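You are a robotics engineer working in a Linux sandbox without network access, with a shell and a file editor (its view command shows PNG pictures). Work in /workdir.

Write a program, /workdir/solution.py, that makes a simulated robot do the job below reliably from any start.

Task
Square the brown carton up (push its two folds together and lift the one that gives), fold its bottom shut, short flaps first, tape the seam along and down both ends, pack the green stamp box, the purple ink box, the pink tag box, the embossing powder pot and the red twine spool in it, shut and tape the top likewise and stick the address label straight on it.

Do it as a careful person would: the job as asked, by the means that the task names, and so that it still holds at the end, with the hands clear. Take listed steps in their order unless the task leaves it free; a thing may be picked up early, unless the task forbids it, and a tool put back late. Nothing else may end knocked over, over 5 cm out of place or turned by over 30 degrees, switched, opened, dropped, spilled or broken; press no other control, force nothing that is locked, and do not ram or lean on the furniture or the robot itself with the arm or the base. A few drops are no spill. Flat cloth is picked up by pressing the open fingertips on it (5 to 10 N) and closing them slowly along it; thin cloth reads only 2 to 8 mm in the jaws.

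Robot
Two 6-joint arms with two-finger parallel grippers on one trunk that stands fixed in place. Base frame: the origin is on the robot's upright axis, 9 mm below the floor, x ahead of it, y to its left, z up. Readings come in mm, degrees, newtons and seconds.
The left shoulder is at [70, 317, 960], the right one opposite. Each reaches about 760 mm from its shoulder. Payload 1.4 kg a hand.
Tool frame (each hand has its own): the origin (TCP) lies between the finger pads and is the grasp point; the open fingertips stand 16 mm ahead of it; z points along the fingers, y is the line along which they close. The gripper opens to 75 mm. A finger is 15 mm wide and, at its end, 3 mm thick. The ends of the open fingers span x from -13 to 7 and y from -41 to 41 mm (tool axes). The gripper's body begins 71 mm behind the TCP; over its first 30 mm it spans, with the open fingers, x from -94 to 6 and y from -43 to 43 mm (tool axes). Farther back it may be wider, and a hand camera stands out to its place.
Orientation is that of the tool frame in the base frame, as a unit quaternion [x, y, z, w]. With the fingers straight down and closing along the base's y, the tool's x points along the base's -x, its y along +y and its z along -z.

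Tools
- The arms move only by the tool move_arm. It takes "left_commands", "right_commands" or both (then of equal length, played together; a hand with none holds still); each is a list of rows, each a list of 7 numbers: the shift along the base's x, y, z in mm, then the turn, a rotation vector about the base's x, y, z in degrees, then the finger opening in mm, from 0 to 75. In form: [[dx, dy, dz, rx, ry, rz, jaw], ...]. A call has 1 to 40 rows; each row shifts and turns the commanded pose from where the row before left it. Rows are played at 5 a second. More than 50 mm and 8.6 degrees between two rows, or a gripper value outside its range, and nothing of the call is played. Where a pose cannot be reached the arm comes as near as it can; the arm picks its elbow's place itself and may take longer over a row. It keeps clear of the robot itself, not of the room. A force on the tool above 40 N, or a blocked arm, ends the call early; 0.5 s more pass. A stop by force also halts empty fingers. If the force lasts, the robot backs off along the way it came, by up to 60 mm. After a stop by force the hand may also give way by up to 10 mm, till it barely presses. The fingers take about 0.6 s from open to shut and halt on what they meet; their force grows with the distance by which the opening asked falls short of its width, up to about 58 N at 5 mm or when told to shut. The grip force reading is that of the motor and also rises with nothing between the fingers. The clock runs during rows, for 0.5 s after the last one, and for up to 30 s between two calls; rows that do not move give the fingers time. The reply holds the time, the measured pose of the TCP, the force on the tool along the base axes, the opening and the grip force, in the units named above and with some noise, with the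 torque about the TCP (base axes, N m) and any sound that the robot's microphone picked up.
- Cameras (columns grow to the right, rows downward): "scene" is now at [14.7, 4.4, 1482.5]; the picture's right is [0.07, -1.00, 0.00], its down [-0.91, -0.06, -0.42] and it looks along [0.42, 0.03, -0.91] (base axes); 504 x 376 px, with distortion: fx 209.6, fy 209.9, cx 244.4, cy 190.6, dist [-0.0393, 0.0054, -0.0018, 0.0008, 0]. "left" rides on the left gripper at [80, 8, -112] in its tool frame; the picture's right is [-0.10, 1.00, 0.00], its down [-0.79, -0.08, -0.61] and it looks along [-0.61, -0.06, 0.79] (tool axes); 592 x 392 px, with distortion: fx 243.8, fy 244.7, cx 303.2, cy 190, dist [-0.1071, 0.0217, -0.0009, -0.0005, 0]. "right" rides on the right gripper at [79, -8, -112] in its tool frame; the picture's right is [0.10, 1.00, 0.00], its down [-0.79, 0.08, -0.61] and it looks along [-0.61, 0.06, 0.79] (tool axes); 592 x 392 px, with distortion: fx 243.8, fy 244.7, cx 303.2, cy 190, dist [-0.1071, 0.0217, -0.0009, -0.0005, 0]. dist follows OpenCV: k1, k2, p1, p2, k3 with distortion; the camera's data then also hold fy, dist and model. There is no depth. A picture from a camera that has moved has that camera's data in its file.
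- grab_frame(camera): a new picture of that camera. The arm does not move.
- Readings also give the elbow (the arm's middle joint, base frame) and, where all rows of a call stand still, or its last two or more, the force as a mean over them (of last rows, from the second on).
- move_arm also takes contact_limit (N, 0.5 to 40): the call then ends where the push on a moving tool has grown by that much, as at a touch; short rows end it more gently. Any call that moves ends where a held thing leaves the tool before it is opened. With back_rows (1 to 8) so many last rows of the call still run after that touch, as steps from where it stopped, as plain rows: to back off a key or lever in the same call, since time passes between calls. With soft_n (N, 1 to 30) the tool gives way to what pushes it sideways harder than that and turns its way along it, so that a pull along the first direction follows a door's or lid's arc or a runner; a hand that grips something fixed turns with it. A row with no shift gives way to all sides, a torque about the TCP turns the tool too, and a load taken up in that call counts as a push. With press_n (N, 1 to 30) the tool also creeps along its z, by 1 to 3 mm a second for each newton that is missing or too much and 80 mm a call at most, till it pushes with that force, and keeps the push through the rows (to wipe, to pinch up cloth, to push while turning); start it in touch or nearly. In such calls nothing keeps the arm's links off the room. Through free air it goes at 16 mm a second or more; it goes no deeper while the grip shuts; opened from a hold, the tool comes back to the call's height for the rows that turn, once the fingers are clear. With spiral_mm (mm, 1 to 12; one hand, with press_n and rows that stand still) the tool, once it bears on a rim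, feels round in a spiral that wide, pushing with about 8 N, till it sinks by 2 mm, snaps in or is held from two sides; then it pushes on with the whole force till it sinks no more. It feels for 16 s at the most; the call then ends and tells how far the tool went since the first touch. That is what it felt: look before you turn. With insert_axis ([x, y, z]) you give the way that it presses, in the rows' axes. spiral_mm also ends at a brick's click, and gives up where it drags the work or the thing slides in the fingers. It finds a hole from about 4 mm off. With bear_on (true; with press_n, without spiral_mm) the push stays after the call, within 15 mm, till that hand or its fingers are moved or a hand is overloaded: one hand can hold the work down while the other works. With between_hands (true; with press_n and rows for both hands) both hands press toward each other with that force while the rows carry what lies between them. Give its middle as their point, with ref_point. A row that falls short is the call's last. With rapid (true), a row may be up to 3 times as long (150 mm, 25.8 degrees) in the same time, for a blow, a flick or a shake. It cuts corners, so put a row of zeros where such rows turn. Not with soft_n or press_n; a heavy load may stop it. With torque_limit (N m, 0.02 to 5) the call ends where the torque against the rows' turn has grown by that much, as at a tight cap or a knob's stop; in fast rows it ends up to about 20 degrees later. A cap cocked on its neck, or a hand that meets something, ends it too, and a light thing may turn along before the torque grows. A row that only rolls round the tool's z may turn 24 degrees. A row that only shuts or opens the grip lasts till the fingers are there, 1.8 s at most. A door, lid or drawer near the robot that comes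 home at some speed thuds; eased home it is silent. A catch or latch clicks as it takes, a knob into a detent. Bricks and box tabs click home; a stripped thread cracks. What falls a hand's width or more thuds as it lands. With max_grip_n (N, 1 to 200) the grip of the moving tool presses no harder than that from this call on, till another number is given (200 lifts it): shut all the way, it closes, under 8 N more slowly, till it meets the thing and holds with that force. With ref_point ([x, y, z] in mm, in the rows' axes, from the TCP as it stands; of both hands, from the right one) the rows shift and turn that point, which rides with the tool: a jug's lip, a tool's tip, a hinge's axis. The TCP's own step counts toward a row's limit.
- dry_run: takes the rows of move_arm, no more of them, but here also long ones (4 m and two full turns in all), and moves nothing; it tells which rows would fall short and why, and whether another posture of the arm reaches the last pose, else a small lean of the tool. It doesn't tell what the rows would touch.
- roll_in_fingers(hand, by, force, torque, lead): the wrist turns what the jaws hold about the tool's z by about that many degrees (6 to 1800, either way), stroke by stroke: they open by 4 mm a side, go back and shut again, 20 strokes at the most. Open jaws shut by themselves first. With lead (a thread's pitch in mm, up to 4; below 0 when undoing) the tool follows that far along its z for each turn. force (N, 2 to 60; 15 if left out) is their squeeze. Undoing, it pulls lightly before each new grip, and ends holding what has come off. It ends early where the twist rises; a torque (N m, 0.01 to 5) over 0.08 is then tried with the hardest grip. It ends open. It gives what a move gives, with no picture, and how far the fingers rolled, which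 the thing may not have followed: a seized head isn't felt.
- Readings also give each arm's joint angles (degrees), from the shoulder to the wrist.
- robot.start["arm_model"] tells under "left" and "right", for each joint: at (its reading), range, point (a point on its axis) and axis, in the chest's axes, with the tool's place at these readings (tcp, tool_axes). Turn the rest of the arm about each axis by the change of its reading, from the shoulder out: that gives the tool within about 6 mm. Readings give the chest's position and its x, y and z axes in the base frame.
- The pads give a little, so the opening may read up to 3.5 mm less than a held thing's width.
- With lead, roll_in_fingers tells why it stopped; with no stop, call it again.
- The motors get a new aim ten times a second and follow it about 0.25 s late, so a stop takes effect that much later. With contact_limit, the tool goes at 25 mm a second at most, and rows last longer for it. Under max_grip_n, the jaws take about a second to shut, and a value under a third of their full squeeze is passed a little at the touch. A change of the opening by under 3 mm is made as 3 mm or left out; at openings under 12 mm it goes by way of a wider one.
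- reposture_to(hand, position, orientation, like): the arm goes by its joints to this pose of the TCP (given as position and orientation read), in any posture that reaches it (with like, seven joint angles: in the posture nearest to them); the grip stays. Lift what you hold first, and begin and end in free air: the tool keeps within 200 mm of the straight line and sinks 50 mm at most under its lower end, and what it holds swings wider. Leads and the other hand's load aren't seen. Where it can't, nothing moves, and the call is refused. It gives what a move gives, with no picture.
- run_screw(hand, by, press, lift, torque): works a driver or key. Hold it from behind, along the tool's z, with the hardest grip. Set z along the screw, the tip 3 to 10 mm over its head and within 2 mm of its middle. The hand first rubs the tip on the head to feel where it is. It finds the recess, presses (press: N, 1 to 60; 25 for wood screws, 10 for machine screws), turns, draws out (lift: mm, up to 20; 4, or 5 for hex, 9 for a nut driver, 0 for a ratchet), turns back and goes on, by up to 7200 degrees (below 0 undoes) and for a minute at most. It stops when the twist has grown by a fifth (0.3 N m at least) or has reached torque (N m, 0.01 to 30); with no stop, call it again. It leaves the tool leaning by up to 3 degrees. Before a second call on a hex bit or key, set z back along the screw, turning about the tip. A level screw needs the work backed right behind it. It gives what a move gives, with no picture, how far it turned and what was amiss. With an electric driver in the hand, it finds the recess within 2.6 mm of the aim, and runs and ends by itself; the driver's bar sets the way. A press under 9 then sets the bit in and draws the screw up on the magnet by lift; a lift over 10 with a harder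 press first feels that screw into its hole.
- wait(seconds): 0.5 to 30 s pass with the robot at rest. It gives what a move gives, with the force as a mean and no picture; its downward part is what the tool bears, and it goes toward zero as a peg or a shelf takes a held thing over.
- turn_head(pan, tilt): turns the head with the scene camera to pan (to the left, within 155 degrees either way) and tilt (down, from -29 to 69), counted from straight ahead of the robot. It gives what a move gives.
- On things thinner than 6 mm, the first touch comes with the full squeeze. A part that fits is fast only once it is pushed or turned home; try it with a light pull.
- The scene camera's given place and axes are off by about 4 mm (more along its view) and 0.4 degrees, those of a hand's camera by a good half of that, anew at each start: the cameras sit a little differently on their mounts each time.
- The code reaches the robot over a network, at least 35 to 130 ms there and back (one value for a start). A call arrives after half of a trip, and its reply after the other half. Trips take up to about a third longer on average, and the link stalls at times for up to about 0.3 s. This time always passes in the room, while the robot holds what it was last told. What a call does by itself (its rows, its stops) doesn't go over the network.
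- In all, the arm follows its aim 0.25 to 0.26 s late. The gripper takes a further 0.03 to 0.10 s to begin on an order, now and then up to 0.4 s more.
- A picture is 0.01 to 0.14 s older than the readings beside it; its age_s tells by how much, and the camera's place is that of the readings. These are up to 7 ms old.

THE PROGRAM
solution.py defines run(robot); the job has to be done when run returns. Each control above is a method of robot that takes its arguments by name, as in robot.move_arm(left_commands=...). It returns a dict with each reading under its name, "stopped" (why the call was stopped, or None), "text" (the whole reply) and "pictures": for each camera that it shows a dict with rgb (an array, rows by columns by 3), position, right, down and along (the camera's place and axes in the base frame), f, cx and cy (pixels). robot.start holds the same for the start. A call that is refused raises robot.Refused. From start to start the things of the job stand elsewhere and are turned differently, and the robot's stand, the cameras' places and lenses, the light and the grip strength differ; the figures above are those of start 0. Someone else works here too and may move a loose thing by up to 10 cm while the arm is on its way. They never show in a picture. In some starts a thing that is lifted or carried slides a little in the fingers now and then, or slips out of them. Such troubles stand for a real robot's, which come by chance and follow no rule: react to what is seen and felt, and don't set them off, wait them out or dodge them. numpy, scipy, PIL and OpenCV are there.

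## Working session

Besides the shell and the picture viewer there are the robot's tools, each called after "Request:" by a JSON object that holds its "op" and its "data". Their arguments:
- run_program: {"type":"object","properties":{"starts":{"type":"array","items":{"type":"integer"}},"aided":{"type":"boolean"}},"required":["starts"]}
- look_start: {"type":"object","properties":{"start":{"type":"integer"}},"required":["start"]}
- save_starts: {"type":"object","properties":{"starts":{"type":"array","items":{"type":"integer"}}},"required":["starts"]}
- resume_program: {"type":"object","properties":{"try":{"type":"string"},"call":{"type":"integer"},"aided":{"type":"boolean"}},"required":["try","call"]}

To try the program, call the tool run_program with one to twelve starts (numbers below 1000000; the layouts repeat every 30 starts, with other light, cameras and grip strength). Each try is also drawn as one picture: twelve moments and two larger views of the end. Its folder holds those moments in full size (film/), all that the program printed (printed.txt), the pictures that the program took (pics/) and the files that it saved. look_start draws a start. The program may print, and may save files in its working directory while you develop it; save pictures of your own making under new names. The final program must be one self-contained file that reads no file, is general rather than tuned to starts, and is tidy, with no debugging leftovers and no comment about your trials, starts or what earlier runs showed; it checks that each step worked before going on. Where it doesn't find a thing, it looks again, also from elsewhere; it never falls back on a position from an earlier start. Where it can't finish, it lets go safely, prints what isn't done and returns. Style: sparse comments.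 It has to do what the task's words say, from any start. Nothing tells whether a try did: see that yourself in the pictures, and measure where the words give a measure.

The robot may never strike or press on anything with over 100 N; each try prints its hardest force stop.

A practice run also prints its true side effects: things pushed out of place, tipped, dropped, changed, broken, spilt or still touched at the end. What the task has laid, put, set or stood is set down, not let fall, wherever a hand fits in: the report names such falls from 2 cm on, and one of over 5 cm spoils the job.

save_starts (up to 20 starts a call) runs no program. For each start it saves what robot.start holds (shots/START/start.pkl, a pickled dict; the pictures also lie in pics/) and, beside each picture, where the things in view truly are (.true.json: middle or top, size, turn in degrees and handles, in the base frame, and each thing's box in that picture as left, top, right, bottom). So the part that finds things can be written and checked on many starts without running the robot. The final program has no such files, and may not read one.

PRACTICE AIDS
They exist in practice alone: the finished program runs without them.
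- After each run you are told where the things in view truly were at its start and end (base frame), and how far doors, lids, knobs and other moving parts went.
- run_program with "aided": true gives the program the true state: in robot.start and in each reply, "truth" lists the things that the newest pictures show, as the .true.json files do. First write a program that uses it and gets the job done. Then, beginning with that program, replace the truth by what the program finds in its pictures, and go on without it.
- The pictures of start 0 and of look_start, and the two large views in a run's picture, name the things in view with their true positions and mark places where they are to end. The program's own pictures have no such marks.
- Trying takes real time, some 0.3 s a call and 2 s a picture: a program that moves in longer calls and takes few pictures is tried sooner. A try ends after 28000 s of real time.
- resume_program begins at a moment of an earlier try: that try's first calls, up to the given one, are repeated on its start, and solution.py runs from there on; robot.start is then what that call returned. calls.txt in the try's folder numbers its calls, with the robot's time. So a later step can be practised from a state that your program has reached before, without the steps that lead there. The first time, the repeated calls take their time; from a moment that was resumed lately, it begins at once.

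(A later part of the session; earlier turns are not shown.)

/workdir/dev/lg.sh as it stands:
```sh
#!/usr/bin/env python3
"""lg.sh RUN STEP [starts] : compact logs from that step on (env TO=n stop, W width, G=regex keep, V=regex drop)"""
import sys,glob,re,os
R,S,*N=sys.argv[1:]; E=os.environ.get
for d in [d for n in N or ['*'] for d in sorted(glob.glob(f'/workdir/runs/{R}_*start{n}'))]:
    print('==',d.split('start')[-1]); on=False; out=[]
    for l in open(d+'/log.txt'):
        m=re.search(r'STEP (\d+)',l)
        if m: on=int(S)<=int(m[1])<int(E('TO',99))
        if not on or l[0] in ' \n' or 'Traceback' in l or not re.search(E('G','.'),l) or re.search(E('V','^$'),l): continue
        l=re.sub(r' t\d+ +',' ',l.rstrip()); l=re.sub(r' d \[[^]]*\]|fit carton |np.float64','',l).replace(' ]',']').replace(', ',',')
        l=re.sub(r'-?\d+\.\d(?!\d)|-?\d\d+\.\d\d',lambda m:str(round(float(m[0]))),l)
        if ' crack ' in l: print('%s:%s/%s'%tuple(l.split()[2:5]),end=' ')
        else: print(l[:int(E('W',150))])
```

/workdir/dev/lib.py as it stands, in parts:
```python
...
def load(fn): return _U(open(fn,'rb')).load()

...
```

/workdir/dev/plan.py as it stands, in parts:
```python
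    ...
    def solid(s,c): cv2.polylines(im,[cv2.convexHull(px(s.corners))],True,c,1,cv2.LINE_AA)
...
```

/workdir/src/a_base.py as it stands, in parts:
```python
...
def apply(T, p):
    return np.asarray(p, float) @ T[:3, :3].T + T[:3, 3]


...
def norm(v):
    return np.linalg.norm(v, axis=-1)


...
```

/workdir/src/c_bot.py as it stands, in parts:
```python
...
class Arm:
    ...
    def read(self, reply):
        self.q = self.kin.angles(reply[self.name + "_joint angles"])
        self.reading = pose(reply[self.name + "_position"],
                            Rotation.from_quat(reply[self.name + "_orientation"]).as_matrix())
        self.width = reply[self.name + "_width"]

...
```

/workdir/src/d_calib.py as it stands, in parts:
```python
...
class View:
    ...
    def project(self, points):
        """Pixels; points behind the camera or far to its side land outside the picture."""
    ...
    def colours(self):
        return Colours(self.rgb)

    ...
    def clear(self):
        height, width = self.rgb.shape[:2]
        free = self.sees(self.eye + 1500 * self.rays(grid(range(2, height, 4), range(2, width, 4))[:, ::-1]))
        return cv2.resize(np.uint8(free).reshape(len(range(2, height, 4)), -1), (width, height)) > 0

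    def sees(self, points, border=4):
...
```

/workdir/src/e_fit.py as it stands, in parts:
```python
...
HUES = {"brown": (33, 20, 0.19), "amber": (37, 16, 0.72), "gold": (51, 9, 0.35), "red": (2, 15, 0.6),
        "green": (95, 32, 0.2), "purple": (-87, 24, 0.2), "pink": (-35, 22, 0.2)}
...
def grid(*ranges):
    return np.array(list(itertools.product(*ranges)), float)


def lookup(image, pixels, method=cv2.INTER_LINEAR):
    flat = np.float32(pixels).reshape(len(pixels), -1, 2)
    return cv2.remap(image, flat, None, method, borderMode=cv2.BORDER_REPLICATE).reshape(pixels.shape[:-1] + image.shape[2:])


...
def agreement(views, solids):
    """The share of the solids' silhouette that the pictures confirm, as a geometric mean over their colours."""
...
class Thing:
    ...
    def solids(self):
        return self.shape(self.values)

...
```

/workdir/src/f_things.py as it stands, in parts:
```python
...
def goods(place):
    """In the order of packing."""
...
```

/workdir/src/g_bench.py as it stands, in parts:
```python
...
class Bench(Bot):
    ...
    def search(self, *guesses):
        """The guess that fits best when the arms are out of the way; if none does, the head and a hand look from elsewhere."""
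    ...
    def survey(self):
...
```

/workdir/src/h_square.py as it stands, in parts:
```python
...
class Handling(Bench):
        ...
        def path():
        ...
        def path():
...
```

Request:
{"op": "run_program", "data": {"starts": [47,56,91,92,93,94,95,96], "aided": true}}

```text
start 47: the program ran to its end; ended at 1105 s after 574 calls; force stops 0; side effects: none; picture: runs/076_start47/film.png
truly, at the start (base frame, mm): green stamp box middle [250.0, 568.0, 762.0], turned 8.0 degrees; brown carton inside top [305.0, 191.0, 819.0], turned -102.0 degrees; purple ink box middle [263.0, 481.0, 760.0], turned 8.0 degrees; pink tag box middle [276.0, 392.0, 758.0], turned 8.0 degrees; embossing powder pot middle [337.0, 538.0, 766.0], turned 8.0 degrees; red twine spool middle [351.0, 444.0, 767.0], turned 8.0 degrees; address label middle [467.0, -315.0, 816.0], turned -102.0 degrees; brown carton back bottom flap middle [231.0, 53.0, 752.0], turned to 0.0 degrees (shut 90.0, open 0.0); brown carton back wall middle [318.0, 35.0, 752.0], turned to 178.0 degrees (shut 90.0, open 0.0); brown carton left bottom flap middle [271.0, 228.0, 749.0], turned to 0.0 degrees (shut 90.0, open 0.0); brown carton back top flap middle [405.0, 17.0, 752.0], turned to 0.0 degrees (shut 90.0, open 0.0); brown carton left wall middle [354.0, 211.0, 749.0], turned to 2.0 degrees (shut 90.0, open 0.0); order goods board middle [299.0, 482.0, 746.0], turned 8.0 degrees; brown carton front bottom flap middle [261.0, 200.0, 742.0], turned to 0.0 degrees (shut 90.0, open 0.0); brown carton left top flap middle [438.0, 194.0, 749.0], turned to 0.0 degrees (shut 90.0, open 0.0); red tape gun middle [409.0, -148.0, 770.0], turned 1.0 degrees
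truly, at the end (base frame, mm): brown carton middle [503.0, 14.0, 793.0], turned -141.0 degrees; address label middle [471.0, 44.0, 846.0], turned -49.0 degrees; brown carton back top flap middle [429.0, 103.0, 844.0], turned to 90.1 degrees (shut 90.0, open 0.0)
truly, parts that move: brown carton back bottom flap turns from 90 (shut) to 0 (open) degrees: 0 at the start, -1.6 to 90.5 on the way, 90 at the end; brown carton back wall turns from 90 (shut) to 0 (open) degrees: 178 at the start, 45 to 178 on the way, 90.4 at the end; brown carton left bottom flap turns from 90 (shut) to 0 (open) degrees: 0 at the start, 0 to 97.1 on the way, 89.7 at the end; brown carton back top flap turns from 90 (shut) to 0 (open) degrees: 0 at the start, -0.9 to 90.7 on the way, 90.1 at the end; brown carton left wall turns from 90 (shut) to 0 (open) degrees: 2 at the start, 2 to 135 on the way, 89.6 at the end; brown carton front bottom flap turns from 90 (shut) to 0 (open) degrees: 0 at the start, -1.3 to 90.3 on the way, 90 at the end; brown carton left top flap turns from 90 (shut) to 0 (open) degrees: 0 at the start, -93.4 to 96 on the way, 89.8 at the end; brown carton front top flap turns from 90 (shut) to 0 (open) degrees: 0 at the start, -0.5 to 90.3 on the way, 90.1 at the end
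reached 10 574 1104.6

start 56: the program ran to its end; ended at 1120 s after 580 calls; force stops 0; side effects: none; picture: runs/076_start56/film.png
truly, at the start (base frame, mm): brown carton middle [426.0, 127.0, 747.0], turned -91.0 degrees; green stamp box middle [287.0, 346.0, 766.0], turned 115.0 degrees; brown carton inside top [382.0, 128.0, 824.0], turned -91.0 degrees; purple ink box middle [367.0, 383.0, 764.0], turned 115.0 degrees; pink tag box middle [449.0, 420.0, 762.0], turned 115.0 degrees; embossing powder pot middle [291.0, 438.0, 770.0], turned 115.0 degrees; red twine spool middle [378.0, 477.0, 771.0], turned 115.0 degrees; address label middle [578.0, -385.0, 821.0], turned -60.0 degrees; brown carton back bottom flap middle [334.0, -21.0, 756.0], turned to 0.0 degrees (shut 90.0, open 0.0); order goods board middle [356.0, 417.0, 750.0], turned 115.0 degrees; brown carton back wall middle [423.0, -23.0, 756.0], turned to 178.0 degrees (shut 90.0, open 0.0); brown carton front bottom flap middle [337.0, 129.0, 747.0], turned to 0.0 degrees (shut 90.0, open 0.0); brown carton left bottom flap middle [342.0, 159.0, 754.0], turned to 0.0 degrees (shut 90.0, open 0.0); brown carton left wall middle [427.0, 157.0, 754.0], turned to 2.0 degrees (shut 90.0, open 0.0); brown carton back top flap middle [512.0, -25.0, 756.0], turned to 0.0 degrees (shut 90.0, open 0.0); brown carton front top flap middle [515.0, 125.0, 747.0], turned to 0.0 degrees (shut 90.0, open 0.0)
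truly, at the end (base frame, mm): brown carton middle [511.0, -37.0, 798.0], turned -147.0 degrees; address label middle [485.0, 1.0, 851.0], turned -56.0 degrees
truly, parts that move: brown carton back bottom flap turns from 90 (shut) to 0 (open) degrees: 0 at the start, -1.5 to 90.5 on the way, 90 at the end; brown carton back wall turns from 90 (shut) to 0 (open) degrees: 178 at the start, 45 to 178 on the way, 90.3 at the end; brown carton front bottom flap turns from 90 (shut) to 0 (open) degrees: 0 at the start, -1.4 to 90.3 on the way, 90 at the end; brown carton left bottom flap turns from 90 (shut) to 0 (open) degrees: 0 at the start, 0 to 97.3 on the way, 89.7 at the end; brown carton left wall turns from 90 (shut) to 0 (open) degrees: 2 at the start, 2 to 135 on the way, 89.7 at the end; brown carton back top flap turns from 90 (shut) to 0 (open) degrees: 0 at the start, -1 to 90.7 on the way, 89.9 at the end; brown carton front top flap turns from 90 (shut) to 0 (open) degrees: 0 at the start, -0.7 to 90.3 on the way, 90.1 at the end; brown carton left top flap turns from 90 (shut) to 0 (open) degrees: 0 at the start, -93.3 to 96.9 on the way, 89.8 at the end
reached 10 580 1119.5

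start 91: the program ran to its end; ended at 1131 s after 586 calls; force stops 0; side effects: none; picture: runs/076_start91/film.png
truly, at the start (base frame, mm): brown carton middle [505.0, 205.0, 751.0], turned -71.0 degrees; green stamp box middle [542.0, 563.0, 770.0], turned -65.0 degrees; brown carton inside top [463.0, 190.0, 828.0], turned -71.0 degrees; purple ink box middle [462.0, 526.0, 768.0], turned -65.0 degrees; pink tag box middle [381.0, 487.0, 766.0], turned -65.0 degrees; embossing powder pot middle [539.0, 471.0, 774.0], turned -65.0 degrees; red twine spool middle [453.0, 430.0, 775.0], turned -65.0 degrees; address label middle [549.0, -327.0, 824.0], turned -72.0 degrees; order goods board middle [474.0, 491.0, 754.0], turned -65.0 degrees; brown carton back bottom flap middle [469.0, 34.0, 760.0], turned to 0.0 degrees (shut 90.0, open 0.0); brown carton front bottom flap middle [421.0, 176.0, 751.0], turned to 0.0 degrees (shut 90.0, open 0.0); brown carton left bottom flap middle [415.0, 206.0, 758.0], turned to 0.0 degrees (shut 90.0, open 0.0); brown carton right bottom flap middle [482.0, 7.0, 754.0], turned to -0.0 degrees (shut 90.0, open 0.0); brown carton left wall middle [496.0, 233.0, 758.0], turned to 2.0 degrees (shut 90.0, open 0.0); brown carton back wall middle [553.0, 63.0, 760.0], turned to 178.0 degrees (shut 90.0, open 0.0); brown carton left top flap middle [576.0, 260.0, 758.0], turned to 0.0 degrees (shut 90.0, open 0.0)
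truly, at the end (base frame, mm): brown carton middle [496.0, -25.0, 802.0], turned -149.0 degrees; address label middle [471.0, 14.0, 855.0], turned -58.0 degrees; brown carton back top flap middle [436.0, 74.0, 852.0], turned to 89.9 degrees (shut 90.0, open 0.0)
truly, parts that move: brown carton back bottom flap turns from 90 (shut) to 0 (open) degrees: 0 at the start, -1.4 to 90.5 on the way, 89.9 at the end; brown carton front bottom flap turns from 90 (shut) to 0 (open) degrees: 0 at the start, -1 to 90.3 on the way, 90 at the end; brown carton left bottom flap turns from 90 (shut) to 0 (open) degrees: 0 at the start, 0 to 97.9 on the way, 89.7 at the end; brown carton right bottom flap turns from 90 (shut) to 0 (open) degrees: -0 at the start, -0 to 98.5 on the way, 89.7 at the end; brown carton left wall turns from 90 (shut) to 0 (open) degrees: 2 at the start, 2 to 107.6 on the way, 89.7 at the end; brown carton back wall turns from 90 (shut) to 0 (open) degrees: 178 at the start, 45 to 178 on the way, 90.3 at the end; brown carton left top flap turns from 90 (shut) to 0 (open) degrees: 0 at the start, -94.9 to 94.9 on the way, 89.7 at the end; brown carton right wall turns from 90 (shut) to 0 (open) degrees: 2 at the start, 2 to 135 on the way, 89.7 at the end
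reached 10 586 1130.5

start 92: the program ran to its end; ended at 1086 s after 582 calls; force stops 0; side effects: none; picture: runs/076_start92/film.png
truly, at the start (base frame, mm): brown carton middle [451.0, 20.0, 751.0], turned -95.0 degrees; green stamp box middle [586.0, 347.0, 770.0], turned -74.0 degrees; brown carton inside top [406.0, 24.0, 827.0], turned -95.0 degrees; purple ink box middle [502.0, 322.0, 768.0], turned -74.0 degrees; pink tag box middle [416.0, 297.0, 766.0], turned -74.0 degrees; embossing powder pot middle [569.0, 257.0, 774.0], turned -74.0 degrees; red twine spool middle [478.0, 230.0, 775.0], turned -74.0 degrees; address label middle [430.0, -503.0, 824.0], turned -88.0 degrees; brown carton back bottom flap middle [348.0, -121.0, 760.0], turned to 0.0 degrees (shut 90.0, open 0.0); brown carton front bottom flap middle [362.0, 28.0, 751.0], turned to 0.0 degrees (shut 90.0, open 0.0); brown carton left bottom flap middle [369.0, 58.0, 757.0], turned to 0.0 degrees (shut 90.0, open 0.0); brown carton back wall middle [437.0, -130.0, 760.0], turned to 178.0 degrees (shut 90.0, open 0.0); brown carton left wall middle [454.0, 50.0, 757.0], turned to 2.0 degrees (shut 90.0, open 0.0); brown carton back top flap middle [525.0, -138.0, 760.0], turned to 0.0 degrees (shut 90.0, open 0.0); red tape gun middle [430.0, -290.0, 778.0], turned -18.0 degrees; brown carton front top flap middle [539.0, 11.0, 751.0], turned to 0.0 degrees (shut 90.0, open 0.0)
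truly, at the end (base frame, mm): brown carton middle [511.0, -46.0, 801.0], turned -150.0 degrees; address label middle [483.0, -13.0, 854.0], turned -59.0 degrees
truly, parts that move: brown carton back bottom flap turns from 90 (shut) to 0 (open) degrees: 0 at the start, -1.4 to 90.6 on the way, 90 at the end; brown carton front bottom flap turns from 90 (shut) to 0 (open) degrees: 0 at the start, -1.5 to 90.3 on the way, 90 at the end; brown carton left bottom flap turns from 90 (shut) to 0 (open) degrees: 0 at the start, 0 to 101.7 on the way, 89.7 at the end; brown carton back wall turns from 90 (shut) to 0 (open) degrees: 178 at the start, 45 to 178 on the way, 90.2 at the end; brown carton left wall turns from 90 (shut) to 0 (open) degrees: 2 at the start, 2 to 113.9 on the way, 89.8 at the end; brown carton back top flap turns from 90 (shut) to 0 (open) degrees: 0 at the start, -1.4 to 90.8 on the way, 90 at the end; brown carton front top flap turns from 90 (shut) to 0 (open) degrees: 0 at the start, -0.1 to 90.2 on the way, 90 at the end; brown carton left top flap turns from 90 (shut) to 0 (open) degrees: 0 at the start, -92.1 to 97.8 on the way, 89.7 at the end
reached 10 582 1085.5

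start 93: the program ran to its end; ended at 1346 s after 732 calls; force stops 0; side effects: none; picture: runs/076_start93/film.png
truly, at the start (base frame, mm): brown carton middle [496.0, 45.0, 736.0], turned -99.0 degrees; green stamp box middle [675.0, 266.0, 755.0], turned -155.0 degrees; brown carton inside top [452.0, 52.0, 813.0], turned -99.0 degrees; purple ink box middle [638.0, 346.0, 753.0], turned -155.0 degrees; pink tag box middle [600.0, 427.0, 751.0], turned -155.0 degrees; embossing powder pot middle [583.0, 269.0, 759.0], turned -155.0 degrees; red twine spool middle [543.0, 356.0, 760.0], turned -155.0 degrees; address label middle [478.0, -461.0, 810.0], turned -98.0 degrees; brown carton back bottom flap middle [385.0, -90.0, 745.0], turned to 0.0 degrees (shut 90.0, open 0.0); brown carton right bottom flap middle [384.0, -120.0, 739.0], turned to -0.0 degrees (shut 90.0, open 0.0); brown carton back wall middle [473.0, -103.0, 745.0], turned to 178.0 degrees (shut 90.0, open 0.0); brown carton front bottom flap middle [408.0, 58.0, 736.0], turned to 0.0 degrees (shut 90.0, open 0.0); brown carton left bottom flap middle [417.0, 88.0, 743.0], turned to 0.0 degrees (shut 90.0, open 0.0); brown carton left wall middle [501.0, 74.0, 743.0], turned to 2.0 degrees (shut 90.0, open 0.0); brown carton back top flap middle [560.0, -117.0, 745.0], turned to 0.0 degrees (shut 90.0, open 0.0); brown carton front top flap middle [584.0, 31.0, 736.0], turned to 0.0 degrees (shut 90.0, open 0.0)
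truly, at the end (base frame, mm): brown carton middle [498.0, -51.0, 787.0], turned -150.0 degrees; address label middle [472.0, -13.0, 840.0], turned -60.0 degrees
truly, parts that move: brown carton back bottom flap turns from 90 (shut) to 0 (open) degrees: 0 at the start, -1.5 to 90.5 on the way, 89.9 at the end; brown carton right bottom flap turns from 90 (shut) to 0 (open) degrees: -0 at the start, -0 to 98.8 on the way, 89.7 at the end; brown carton back wall turns from 90 (shut) to 0 (open) degrees: 178 at the start, 45 to 178 on the way, 90.2 at the end; brown carton front bottom flap turns from 90 (shut) to 0 (open) degrees: 0 at the start, -1.1 to 90.3 on the way, 89.9 at the end; brown carton left bottom flap turns from 90 (shut) to 0 (open) degrees: 0 at the start, 0 to 98.8 on the way, 89.7 at the end; brown carton left wall turns from 90 (shut) to 0 (open) degrees: 2 at the start, 2 to 110.6 on the way, 89.8 at the end; brown carton back top flap turns from 90 (shut) to 0 (open) degrees: 0 at the start, -1 to 90.8 on the way, 90.1 at the end; brown carton front top flap turns from 90 (shut) to 0 (open) degrees: 0 at the start, 0 to 90.3 on the way, 90.1 at the end
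reached 10 732 1345.2

start 94: the program ran to its end; ended at 1075 s after 572 calls; force stops 0; side effects: none; picture: runs/076_start94/film.png
truly, at the start (base frame, mm): brown carton middle [403.0, 88.0, 739.0], turned -82.0 degrees; green stamp box middle [360.0, 466.0, 758.0], turned 18.0 degrees; brown carton inside top [358.0, 82.0, 816.0], turned -82.0 degrees; purple ink box middle [388.0, 383.0, 756.0], turned 18.0 degrees; pink tag box middle [416.0, 297.0, 754.0], turned 18.0 degrees; embossing powder pot middle [451.0, 452.0, 762.0], turned 18.0 degrees; red twine spool middle [481.0, 362.0, 763.0], turned 18.0 degrees; address label middle [437.0, -414.0, 813.0], turned -76.0 degrees; label feeder middle [463.0, -407.0, 775.0], turned -76.0 degrees; order goods board middle [423.0, 390.0, 742.0], turned 18.0 degrees; red tape gun middle [389.0, -236.0, 766.0], turned 2.0 degrees; brown carton left bottom flap middle [314.0, 107.0, 746.0], turned to 0.0 degrees (shut 90.0, open 0.0); brown carton left wall middle [399.0, 118.0, 746.0], turned to 2.0 degrees (shut 90.0, open 0.0); brown carton right bottom flap middle [342.0, -101.0, 742.0], turned to -0.0 degrees (shut 90.0, open 0.0); brown carton back bottom flap middle [335.0, -72.0, 748.0], turned to 0.0 degrees (shut 90.0, open 0.0); brown carton front bottom flap middle [315.0, 76.0, 739.0], turned to 0.0 degrees (shut 90.0, open 0.0)
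truly, at the end (base frame, mm): brown carton middle [499.0, -39.0, 790.0], turned -147.0 degrees; address label middle [474.0, -1.0, 843.0], turned -56.0 degrees
truly, parts that move: brown carton left bottom flap turns from 90 (shut) to 0 (open) degrees: 0 at the start, 0 to 97.8 on the way, 89.7 at the end; brown carton left wall turns from 90 (shut) to 0 (open) degrees: 2 at the start, 2 to 135 on the way, 89.8 at the end; brown carton right bottom flap turns from 90 (shut) to 0 (open) degrees: -0 at the start, -0 to 97.2 on the way, 89.7 at the end; brown carton back bottom flap turns from 90 (shut) to 0 (open) degrees: 0 at the start, -1.6 to 90.5 on the way, 89.9 at the end; brown carton front bottom flap turns from 90 (shut) to 0 (open) degrees: 0 at the start, -1.5 to 90.3 on the way, 89.9 at the end; brown carton back wall turns from 90 (shut) to 0 (open) degrees: 178 at the start, 45 to 178 on the way, 90.2 at the end; brown carton left top flap turns from 90 (shut) to 0 (open) degrees: 0 at the start, -91.4 to 95.5 on the way, 89.8 at the end; brown carton front top flap turns from 90 (shut) to 0 (open) degrees: 0 at the start, 0 to 90.3 on the way, 90.1 at the end
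reached 10 572 1074.1

start 95: the program ran to its end; ended at 1098 s after 582 calls; force stops 0; side effects: none; picture: runs/076_start95/film.png
truly, at the start (base frame, mm): brown carton middle [468.0, 102.0, 747.0], turned -87.0 degrees; green stamp box middle [534.0, 429.0, 766.0], turned -69.0 degrees; brown carton inside top [424.0, 99.0, 823.0], turned -87.0 degrees; purple ink box middle [452.0, 397.0, 764.0], turned -69.0 degrees; pink tag box middle [368.0, 365.0, 762.0], turned -69.0 degrees; embossing powder pot middle [524.0, 337.0, 770.0], turned -69.0 degrees; red twine spool middle [436.0, 303.0, 771.0], turned -69.0 degrees; address label middle [555.0, -414.0, 820.0], turned -68.0 degrees; brown carton back bottom flap middle [387.0, -53.0, 756.0], turned to 0.0 degrees (shut 90.0, open 0.0); brown carton front bottom flap middle [380.0, 97.0, 747.0], turned to 0.0 degrees (shut 90.0, open 0.0); brown carton left bottom flap middle [382.0, 127.0, 753.0], turned to 0.0 degrees (shut 90.0, open 0.0); brown carton back wall middle [476.0, -48.0, 756.0], turned to 178.0 degrees (shut 90.0, open 0.0); brown carton left wall middle [467.0, 132.0, 753.0], turned to 2.0 degrees (shut 90.0, open 0.0); order goods board middle [461.0, 362.0, 750.0], turned -69.0 degrees; brown carton back top flap middle [565.0, -43.0, 756.0], turned to 0.0 degrees (shut 90.0, open 0.0); brown carton front top flap middle [557.0, 106.0, 747.0], turned to 0.0 degrees (shut 90.0, open 0.0)
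truly, at the end (base frame, mm): brown carton middle [508.0, -50.0, 798.0], turned -149.0 degrees; address label middle [490.0, -10.0, 850.0], turned -60.0 degrees; brown carton right top flap middle [410.0, -19.0, 844.0], turned to 89.8 degrees (shut 90.0, open 0.0)
truly, parts that move: brown carton back bottom flap turns from 90 (shut) to 0 (open) degrees: 0 at the start, -1.5 to 90.5 on the way, 89.9 at the end; brown carton front bottom flap turns from 90 (shut) to 0 (open) degrees: 0 at the start, -1.5 to 90.3 on the way, 89.9 at the end; brown carton left bottom flap turns from 90 (shut) to 0 (open) degrees: 0 at the start, 0 to 98.7 on the way, 89.7 at the end; brown carton back wall turns from 90 (shut) to 0 (open) degrees: 178 at the start, 45 to 178 on the way, 90.2 at the end; brown carton left wall turns from 90 (shut) to 0 (open) degrees: 2 at the start, 2 to 111.4 on the way, 89.8 at the end; brown carton back top flap turns from 90 (shut) to 0 (open) degrees: 0 at the start, -1.2 to 90.6 on the way, 90.1 at the end; brown carton front top flap turns from 90 (shut) to 0 (open) degrees: 0 at the start, -0.1 to 90.3 on the way, 90.1 at the end; brown carton left top flap turns from 90 (shut) to 0 (open) degrees: 0 at the start, -94.7 to 94.9 on the way, 89.8 at the end
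reached 10 582 1097.2

start 96: the program ran to its end; ended at 1135 s after 572 calls; force stops 0; side effects: none; picture: runs/076_start96/film.png
truly, at the start (base frame, mm): green stamp box middle [484.0, 424.0, 753.0], turned -162.0 degrees; brown carton inside top [472.0, 220.0, 811.0], turned -86.0 degrees; purple ink box middle [457.0, 507.0, 751.0], turned -162.0 degrees; pink tag box middle [428.0, 593.0, 749.0], turned -162.0 degrees; embossing powder pot middle [393.0, 438.0, 757.0], turned -162.0 degrees; red twine spool middle [363.0, 528.0, 758.0], turned -162.0 degrees; address label middle [579.0, -264.0, 807.0], turned -85.0 degrees; brown carton back bottom flap middle [438.0, 67.0, 743.0], turned to 0.0 degrees (shut 90.0, open 0.0); brown carton front bottom flap middle [428.0, 217.0, 734.0], turned to 0.0 degrees (shut 90.0, open 0.0); brown carton back wall middle [527.0, 74.0, 743.0], turned to 178.0 degrees (shut 90.0, open 0.0); brown carton left bottom flap middle [430.0, 247.0, 741.0], turned to 0.0 degrees (shut 90.0, open 0.0); red tape gun middle [535.0, -114.0, 761.0], turned 1.0 degrees; order goods board middle [421.0, 500.0, 737.0], turned -162.0 degrees; brown carton left wall middle [514.0, 253.0, 741.0], turned to 2.0 degrees (shut 90.0, open 0.0); brown carton back top flap middle [615.0, 80.0, 743.0], turned to 0.0 degrees (shut 90.0, open 0.0); brown carton front top flap middle [605.0, 229.0, 734.0], turned to 0.0 degrees (shut 90.0, open 0.0)
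truly, at the end (base frame, mm): brown carton middle [507.0, 13.0, 785.0], turned -146.0 degrees; address label middle [478.0, 49.0, 837.0], turned -56.0 degrees
truly, parts that move: brown carton back bottom flap turns from 90 (shut) to 0 (open) degrees: 0 at the start, -1.5 to 90.5 on the way, 90 at the end; brown carton front bottom flap turns from 90 (shut) to 0 (open) degrees: 0 at the start, -1 to 90.3 on the way, 90 at the end; brown carton back wall turns from 90 (shut) to 0 (open) degrees: 178 at the start, 45 to 178 on the way, 90.3 at the end; brown carton left bottom flap turns from 90 (shut) to 0 (open) degrees: 0 at the start, 0 to 98.4 on the way, 89.7 at the end; brown carton left wall turns from 90 (shut) to 0 (open) degrees: 2 at the start, 2 to 135 on the way, 89.7 at the end; brown carton back top flap turns from 90 (shut) to 0 (open) degrees: 0 at the start, -1.3 to 90.8 on the way, 90.1 at the end; brown carton front top flap turns from 90 (shut) to 0 (open) degrees: 0 at the start, -0.1 to 90.3 on the way, 90.1 at the end; brown carton left top flap turns from 90 (shut) to 0 (open) degrees: 0 at the start, -95.8 to 97.3 on the way, 89.8 at the end
reached 10 572 1134.2
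```

```bash
cd /workdir && G='TROUBLE|!!|FORCE|FAILED' V='rip|snip' dev/lg.sh 076 0 | cut -c1-170 | head -60
```

```text
== 47
169 !! {'heard': 'snap'}
231 !! {'heard': 'snap'}
466 !! {'heard': 'snap'}
528 !! {'heard': 'snap'}
== 56
169 !! {'heard': 'snap'}
233 !! {'heard': 'snap'}
470 !! {'heard': 'snap'}
534 !! {'heard': 'snap'}
== 91
169 !! {'heard': 'snap'}
231 !! {'heard': 'snap'}
480 !! {'heard': 'snap'}
542 !! {'heard': 'snap'}
== 92
179 !! {'heard': 'snap'}
241 !! {'heard': 'snap'}
476 !! {'heard': 'snap'}
538 !! {'heard': 'snap'}
== 93
59 TROUBLE the pink tag box is not to be seen
118 TROUBLE the pink tag box is not to be seen
287 !! {'heard': 'snap'}
349 !! {'heard': 'snap'}
== 94
169 !! {'heard': 'snap'}
231 !! {'heard': 'snap'}
466 !! {'heard': 'snap'}
528 !! {'heard': 'snap'}
== 95
179 !! {'heard': 'snap'}
241 !! {'heard': 'snap'}
476 !! {'heard': 'snap'}
538 !! {'heard': 'snap'}
== 96
169 !! {'heard': 'snap'}
231 !! {'heard': 'snap'}
466 !! {'heard': 'snap'}
528 !! {'heard': 'snap'}
```

View /workdir/runs/076_start93/film.png

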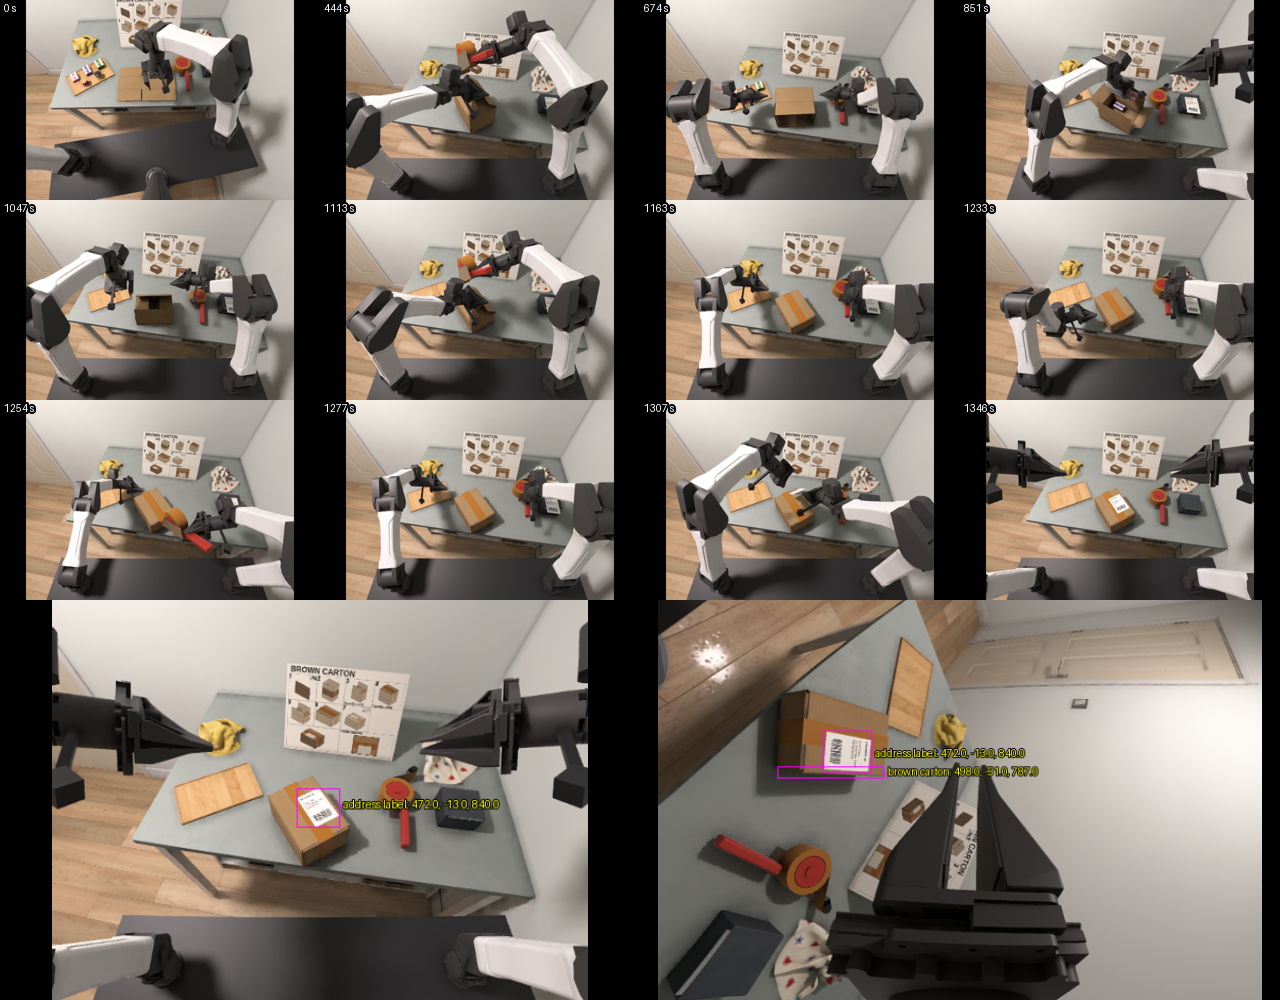

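```bash
cd /workdir && cat src/f_things.py; G='fit (pink|purple|green|emb|red)' dev/lg.sh 076 0 93 | cut -c1-150; grep -h "^59 .*fit \(pink\|purple\|green\|emb\|red\|tray\|label\|tape\|carton\)" runs/07[3-6]*/log.txt | python3 -c "
import sys,re,collections
d=collections.defaultdict(list)
for l in sys.stdin:
    m=re.search(r'fit (.*?) (ok|NO) ([\d.]+)',l); d[m[1]].append(float(m[3]))
for k,v in d.items(): print(k,sorted(v)[:10])
"; python3 -c "
import cv2,numpy as np
a=[cv2.imread('runs/076_start93/'+f) for f in ('f059_pink.jpg','f177_pink.jpg')]
cv2.imwrite('v/m.png',np.vstack(a))"
```

```text
# ---------------------------------------------------------------- the things

BOARD, FLAP, HALF_LENGTH, HALF_WIDTH, HALF_HEIGHT = 3.2, 76, 106.6, 76.6, 50.5
GUN_RESTS = [pose(up * Z, rot(Y, pitch) @ rot(X, roll)) for up, pitch, roll in ((0, 0, 0), (3, -21, -90), (-12, -7, 90), (-3, 0, 180))]
DRUM_RESTS = [pose((-20, 0, 20), rot(Y, 90)), pose(39 * Z, rot(Y, 180))]


def flat_shape(T):
    """The flat carton about its middle on the table; the fold that gives is at +x."""
    lift = rot(Y, -2)
    panels = (T @ pose((-75, 0, 1.6)), 210), (T @ pose((105, 0, 4.2), lift), 150), \
             (T @ pose((-105, 0, 7.5), lift), 150), (T @ pose((75, 0, 10.1)), 210)
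    return [Solid(P, (0, 0, 0), size) for P, length in panels
            for size in ((length, 101, BOARD), (length - 4, 253 if length > 200 else 246, BOARD))]


def slit_darkness(views, T, x):
    points = apply(T, grid((-110, -90, -70, 70, 90, 110), x + np.arange(-9, 10), [11])[:, (1, 0, 2)]).reshape(6, -1, 3)
    light = np.vstack([lookup(view.colours.light, view.project(points))[view.sees(points).all(1)] for view in views])
    return np.mean(np.median(light, 1) - light.min(1))


def gun_shape(T):
    """About the middle of the handle; x toward the roller, y toward the roll."""
    return [Solid(T, (5, 0, 0), (130, 21, 35), "red"), Solid(T, (129, 26, 0), (110, 110, 48), "amber", DRUM),
            Solid(T, (129, 26, 0), (75, 75, 50), "red", DRUM), Solid(T, (234.5, -32.5, 0), (24, 24, 52), None, DRUM),
            Solid(T, (110, 21, -27), (110, 70, 5), None), Solid(T, (200, -15, 0), (50, 30, 50), None)]


def toppled(shape, rest, T):
    return shape(T @ rest)


def label_shape(T):
    return [Solid(T, (0, 0, 0), (114, 76, 0.4), "white")]


def feeder_shape(T):
    """About the label's middle; the end that stands out over the feeder is at -x."""
    return label_shape(T) + [Solid(T, (31, 0, -38.5), (108, 116, 75), "dark")]


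def tray_shape(T):
    return [Solid(T, (0, 0, 5), (170, 280, 10))]


def box_shape(size, colour, T):
    length, width, height = size
    return [Solid(T, height / 2 * Z, size, colour + " white"), Solid(T, height * Z, (length, 0.38 * width, 0.3), colour)]


def plain_box_shape(size, colour, T):
    return [Solid(T, size[2] / 2 * Z, size, colour)]


def pot_shape(T):
    body, lid = (None, "dark") if T[2, 2] > 0.7 else ("gold white", "black dark" if T[2, 2] > -0.7 else None)
    return [Solid(T, 14 * Z, (40, 40, 28), body, DRUM), Solid(T, 33 * Z, (41, 41, 10), lid, DRUM)]


def spool_shape(T):
    return [Solid(T, 20 * Z, (37, 37, 34), "red", DRUM), Solid(T, 38.5 * Z, (40, 40, 3), "wood", DRUM)]


def tape_gun(place):
    return Thing("tape gun", gun_shape, place, 10, 360, toppled=[partial(toppled, gun_shape, rest) for rest in GUN_RESTS[1:]])


def goods(place):
    """In the order of packing."""
    def box(name, *size):
        sides = [partial(plain_box_shape, vec(*size)[order], name.split()[0]) for order in ([0, 2, 1], [1, 2, 0], [0, 1, 2])]
        return Thing(name, partial(box_shape, size, name.split()[0]), place, 6, toppled=sides)

    def drum(name, shape, need):
        return Thing(name, shape, place, 5, 0, need, [partial(toppled, shape, rest) for rest in DRUM_RESTS])

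    return [box("purple ink box", 70, 38, 26), box("pink tag box", 62, 42, 22), drum("embossing powder pot", pot_shape, 0.4),
            drum("red twine spool", spool_shape, 0.25), box("green stamp box", 66, 46, 30)]


class Carton(Thing):
    """The squared carton. Its x runs along the seam; its upper flaps are those at +x, +y, -x and -y."""

    def __init__(self, place, lying=True, bottom_shut=False):
        super().__init__("carton", None, (*place, 0, 0, 0, 0), 12, need=0.27)
        self.lying, self.bottom_shut, self.table = lying, bottom_shut, place[2]

    def shape(self, values):
        height = HALF_WIDTH * sincos(values[4])[1] + BOARD / 2 if self.lying else HALF_HEIGHT + (4 if self.bottom_shut else FLAP)
        T, skew = frame(*values[:4]) @ pose(height * Z, rot(X, -90 * self.lying)), rot(Z, values[4])
        flaps, rest = [], []
        for i, angle in enumerate(values[5:]):
            wall = T @ pose(R=rot(Z, 90 * i)) @ (pose(skew @ X * HALF_WIDTH) if i % 2 else pose(X * HALF_LENGTH, skew))
            width, half = (210, HALF_HEIGHT) if i % 2 else (150, HALF_HEIGHT - BOARD)
            size = BOARD, width - 4, FLAP
            flaps.append(Solid(wall @ pose(half * Z, rot(Y, -angle)), FLAP / 2 * Z, size))
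            rest.append(Solid(wall @ pose(-half * Z, rot(Y, 90 * self.bottom_shut)), -FLAP / 2 * Z, size))
            rest.append(Solid(wall, (0, 0, 0), (BOARD, width, 2 * half)))
        return flaps + rest

    @property
    def skew(self):
        return self.values[4]

    @property
    def flaps(self):
        return self.values[5:]

    @property
    def rim(self):
        return self.table + 2 * HALF_HEIGHT + (4 if self.bottom_shut else FLAP)

    @property
    def bulk(self):
        solids = self.solids
        corners = apply(inv(self.frame), np.vstack([solid.corners for solid in solids[4:]]))
        return solids[:4] + [Solid(self.frame, (corners.min(0) + corners.max(0)) / 2, np.ptp(corners, axis=0))]

    def scan_flap(self, views, i):
        def score(angle):
            solids = self.shape(np.where(np.arange(9) == 5 + i, angle, self.values))
            outlines = [Outline(view, solids, 5, only=i) for view in views]
            return sum((o.support(2) - np.where(o.inner, 0.2, 0.35)).sum() for o in outlines) - abs(angle - self.flaps[i]) / 8

        self.flaps[i] = max(np.arange(-70, 96, 5), key=score)

    def fit(self, views, reach=110, turn=40, loose=()):
        self.spread = np.r_[10, 10, 1, 6, 1.5 if self.bottom_shut else 5, [10 if i in loose else 1.5 for i in range(4)]]
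        before, self.values[2] = self.values, self.table
        if super().fit(views, reach, turn):
            for i in loose:
                self.scan_flap(views, i)
            self.values = refine(views, self.shape, self.values, self.spread, 3)
            self.score = agreement(views, self.solids)
        if self.score <= 0.39:
            self.values = before
        return self.score > 0.39


== 93
59 fit purple ink box ok 0.58 [632 346 736 25] [([638,346,753],-155)]
59 fit pink tag box NO 0.32 [597 333 736 25] [([600,427,751],-155)]
59 fit pink tag box NO 0.26 [597 333 736 25] [([600,427,751],-155)]
118 fit purple ink box ok 0.61 [632 347 735 25] [([638,346,753],-155)]
118 fit pink tag box NO 0.38 [596 334 737 25] [([600,427,751],-155)]
118 fit pink tag box NO 0.31 [596 334 737 25] [([600,427,751],-155)]
177 fit purple ink box ok 0.60 [633 346 736 24] [([638,346,753],-155)]
177 fit pink tag box NO 0.39 [597 334 736 25] [([600,427,751],-155)]
177 fit pink tag box ok 0.41 [596 429 736 26] [([600,427,751],-155)]
177 fit embossing powder pot ok 0.74 [578 270 736 25] [([583,269,759],-155)]
177 fit red twine spool ok 0.45 [538 357 739 25] [([543,356,760],-155)]
177 fit green stamp box ok 0.63 [670 266 736 24] [([675,266,755],-155)]
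422 fit purple ink box ok 0.56 [634 347 736 25] [([638,346,753],-155)]
436 fit purple ink box ok 0.60 [405 200 731 25] [([411,199,747],-155)]
451 fit purple ink box ok 0.72 [497 -18 736 -124] [([502,-18,755],56)]
453 fit pink tag box ok 0.62 [596 429 736 25] [([600,427,751],-155)]
467 fit pink tag box ok 0.62 [406 201 731 25] [([412,199,745],-155)]
482 fit pink tag box ok 0.65 [455 -85 736 54] [([460,-86,753],-125)]
484 fit embossing powder pot ok 0.43 [579 270 735 25] [([583,269,759],-155)]
499 fit embossing powder pot ok 0.67 [395 -75 738 57] [([400,-75,761],162)]
501 fit red twine spool ok 0.35 [538 356 738 25] [([543,356,760],-155)]
516 fit red twine spool NO 0.24 [470 30 739 -123] [([471,29,762],13)]
518 fit green stamp box ok 0.63 [672 268 736 25] [([675,266,755],-155)]
532 fit green stamp box ok 0.62 [407 200 732 25] [([412,199,749],-155)]
547 fit green stamp box ok 0.72 [431 -19 739 57] [([436,-20,757],-123)]
carton [0.65, 0.66, 0.66, 0.66, 0.66, 0.67, 0.67, 0.67, 0.68, 0.68]
tape gun [0.72, 0.73, 0.73, 0.75, 0.76, 0.76, 0.76, 0.76, 0.76, 0.76]
label feeder [0.56, 0.56, 0.57, 0.61, 0.61, 0.61, 0.61, 0.62, 0.62, 0.64]
tray [0.66, 0.69, 0.69, 0.71, 0.71, 0.71, 0.72, 0.72, 0.73, 0.74]
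purple ink box [0.48, 0.49, 0.49, 0.49, 0.49, 0.49, 0.54, 0.55, 0.58, 0.59]
pink tag box [0.26, 0.32, 0.5, 0.54, 0.54, 0.55, 0.55, 0.55, 0.56, 0.58]
embossing powder pot [0.7, 0.71, 0.71, 0.72, 0.72, 0.72, 0.72, 0.72, 0.72, 0.72]
red twine spool [0.41, 0.41, 0.41, 0.42, 0.42, 0.45, 0.45, 0.46, 0.46, 0.46]
green stamp box [0.54, 0.54, 0.55, 0.61, 0.63, 0.63, 0.64, 0.64, 0.65, 0.66]
```

View /workdir/v/m.png

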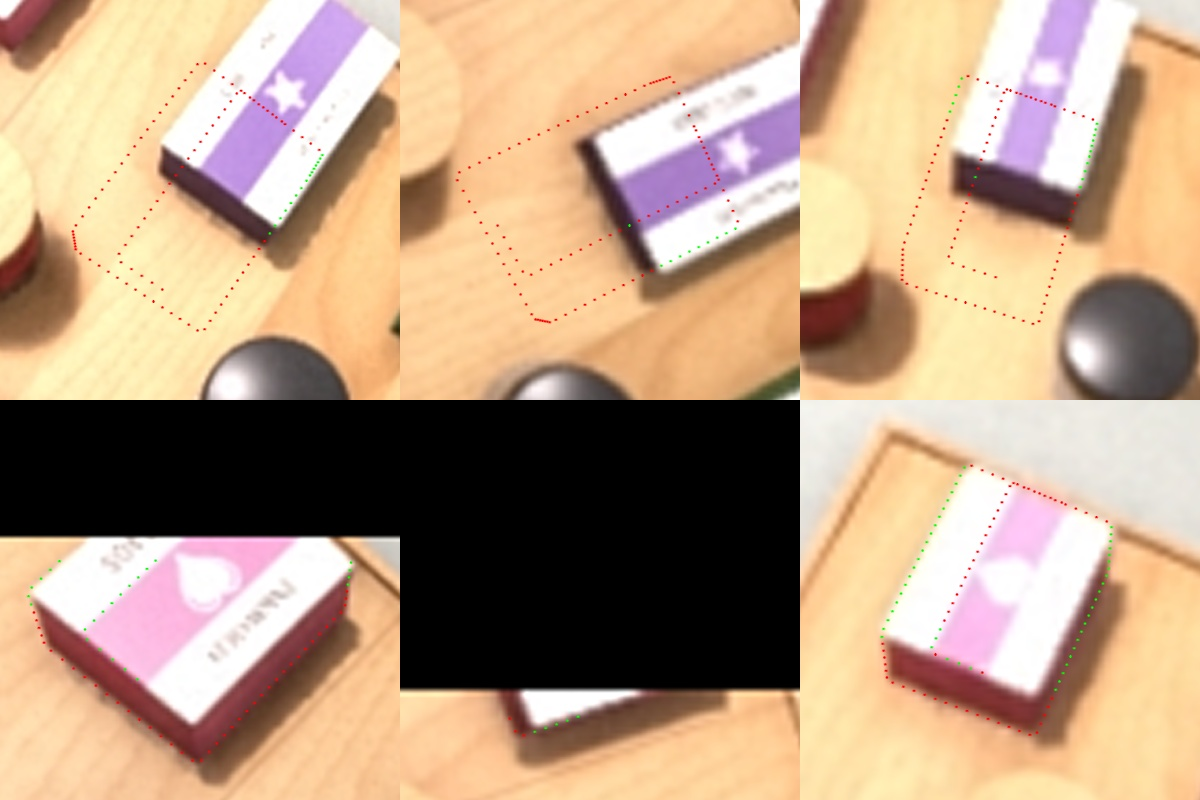

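```bash
cd /workdir && cat > dev/t71.py <<'EOF'
exec(open('/workdir/dev/lib.py').read())
def log(*a): pass
import re
seen={}
for d in sorted(glob.glob('runs/0[67]*_start*')):
    if os.path.exists(d+'/survey.pkl') and os.path.exists(d+'/state1.pkl') and int(d[5:8])>=69: seen[d.split('start')[1]]=d
for n,d in seen.items():
    job=load(d+'/state1.pkl')[0]; views=load(d+'/survey.pkl')
    def best_for(thing, count):
        corners = np.vstack([solid.corners for solid in thing.solids])
        return sorted(views, key=lambda v: v.sees(corners) @ ((corners - v.eye)[:, 2] / norm(corners - v.eye) ** 2))[:count]
    close=[views[-1]]+best_for(job.tray,3); out=[]
    for g in (job.goods[0],job.goods[1],job.goods[4]):
        s=g.solids[1]; pts=apply(s.pose,grid((-24,-20,20,24),(-3,3),[0]))
        v=close[1:]; 
        hs=[(np.median(lookup(np.float32(w.colours.hue),w.project(pts))),np.median(lookup(np.float32(w.colours.strength),w.project(pts)))) for w in close if w.sees(pts).all()]
        out.append(' '.join('%d/%d'%(h,100*s) for h,s in hs[:3]))
    sc=[]
    for P in (-35,22,.2),(-35,28,.15),(-36,32,.12):
        HUES['pink']=P
        for v in close: v.colours.clear()
        sc.append('%.2f'%agreement(close,job.goods[1].solids))
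    print(n,' | '.join(out),'|',*sc)
EOF
OMP_NUM_THREADS=1 python3 dev/t71.py
```

```text
43 -91/21 -89/39 -88/37 | -29/33 -32/49 -30/53 | 94/27 99/49 97/43 | 0.65 0.71 0.75
46 -90/35 -88/45 -89/36 | -32/47 -34/45 -30/53 | 102/37 98/59 101/42 | 0.70 0.70 0.72
27 -83/22 -81/33 -83/45 | -22/33 -25/40 -29/53 | 94/45 92/45 91/68 | 0.74 0.78 0.78
42 -87/38 -85/35 -86/34 | -19/40 -26/55 -28/53 | 97/46 | 0.71 0.74 0.74
47 -90/32 | -112/7 -32/38 | 96/47 | 0.50 0.56 0.60
50 -82/29 -86/31 -87/36 | -29/38 -40/13 | 95/35 98/41 97/41 | 0.53 0.55 0.58
51 -83/29 -83/40 -83/36 | -23/47 -30/54 -33/42 | 93/36 -150/4 95/45 | 0.66 0.72 0.74
53 -87/42 -86/37 -79/22 | -27/49 -21/34 | 94/31 97/48 99/48 | 0.59 0.67 0.70
54 -68/20 -84/36 -82/34 | -17/36 -33/34 -34/38 | 86/43 87/19 92/54 | 0.75 0.81 0.83
55 -85/28 -87/42 | -23/38 -24/40 -30/45 | 96/41 | 0.71 0.73 0.74
56 -88/29 -90/14 -91/24 | -25/37 -38/36 -39/24 | -142/4 97/42 | 0.55 0.61 0.65
70 -79/16 -89/30 -91/33 | -21/27 -29/34 -40/30 | 93/31 102/45 99/45 | 0.47 0.56 0.60
72 -88/36 -92/34 | -25/37 -33/41 -32/46 | 98/40 | 0.62 0.67 0.69
75 -89/26 -91/41 -88/38 | -28/40 -33/50 -31/52 | 95/39 100/41 97/47 | 0.73 0.77 0.79
84 -75/17 -85/35 -85/37 | -15/32 -27/41 -31/40 | 90/37 96/52 85/17 | 0.73 0.79 0.81
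91 -66/14 -86/40 -86/31 | -33/35 -35/33 -32/30 | 84/20 95/45 97/38 | 0.71 0.75 0.77
92 -85/30 -82/26 -86/35 | -26/49 61/12 -29/59 | 94/37 95/38 98/44 | 0.66 0.69 0.69
93 -91/23 -87/37 -91/32 | -27/35 -62/24 -45/26 | 102/31 95/46 97/42 | 0.38 0.43 0.45
94 -73/26 -108/15 | -17/46 -25/44 -29/52 | 89/35 | 0.64 0.71 0.73
95 -74/22 -84/38 -84/33 | -20/50 -31/11 -24/54 | 91/29 96/42 98/41 | 0.56 0.63 0.68
96 -84/20 -88/40 -88/38 | -31/53 -29/46 -26/36 | 100/27 101/46 102/48 | 0.59 0.65 0.68
```

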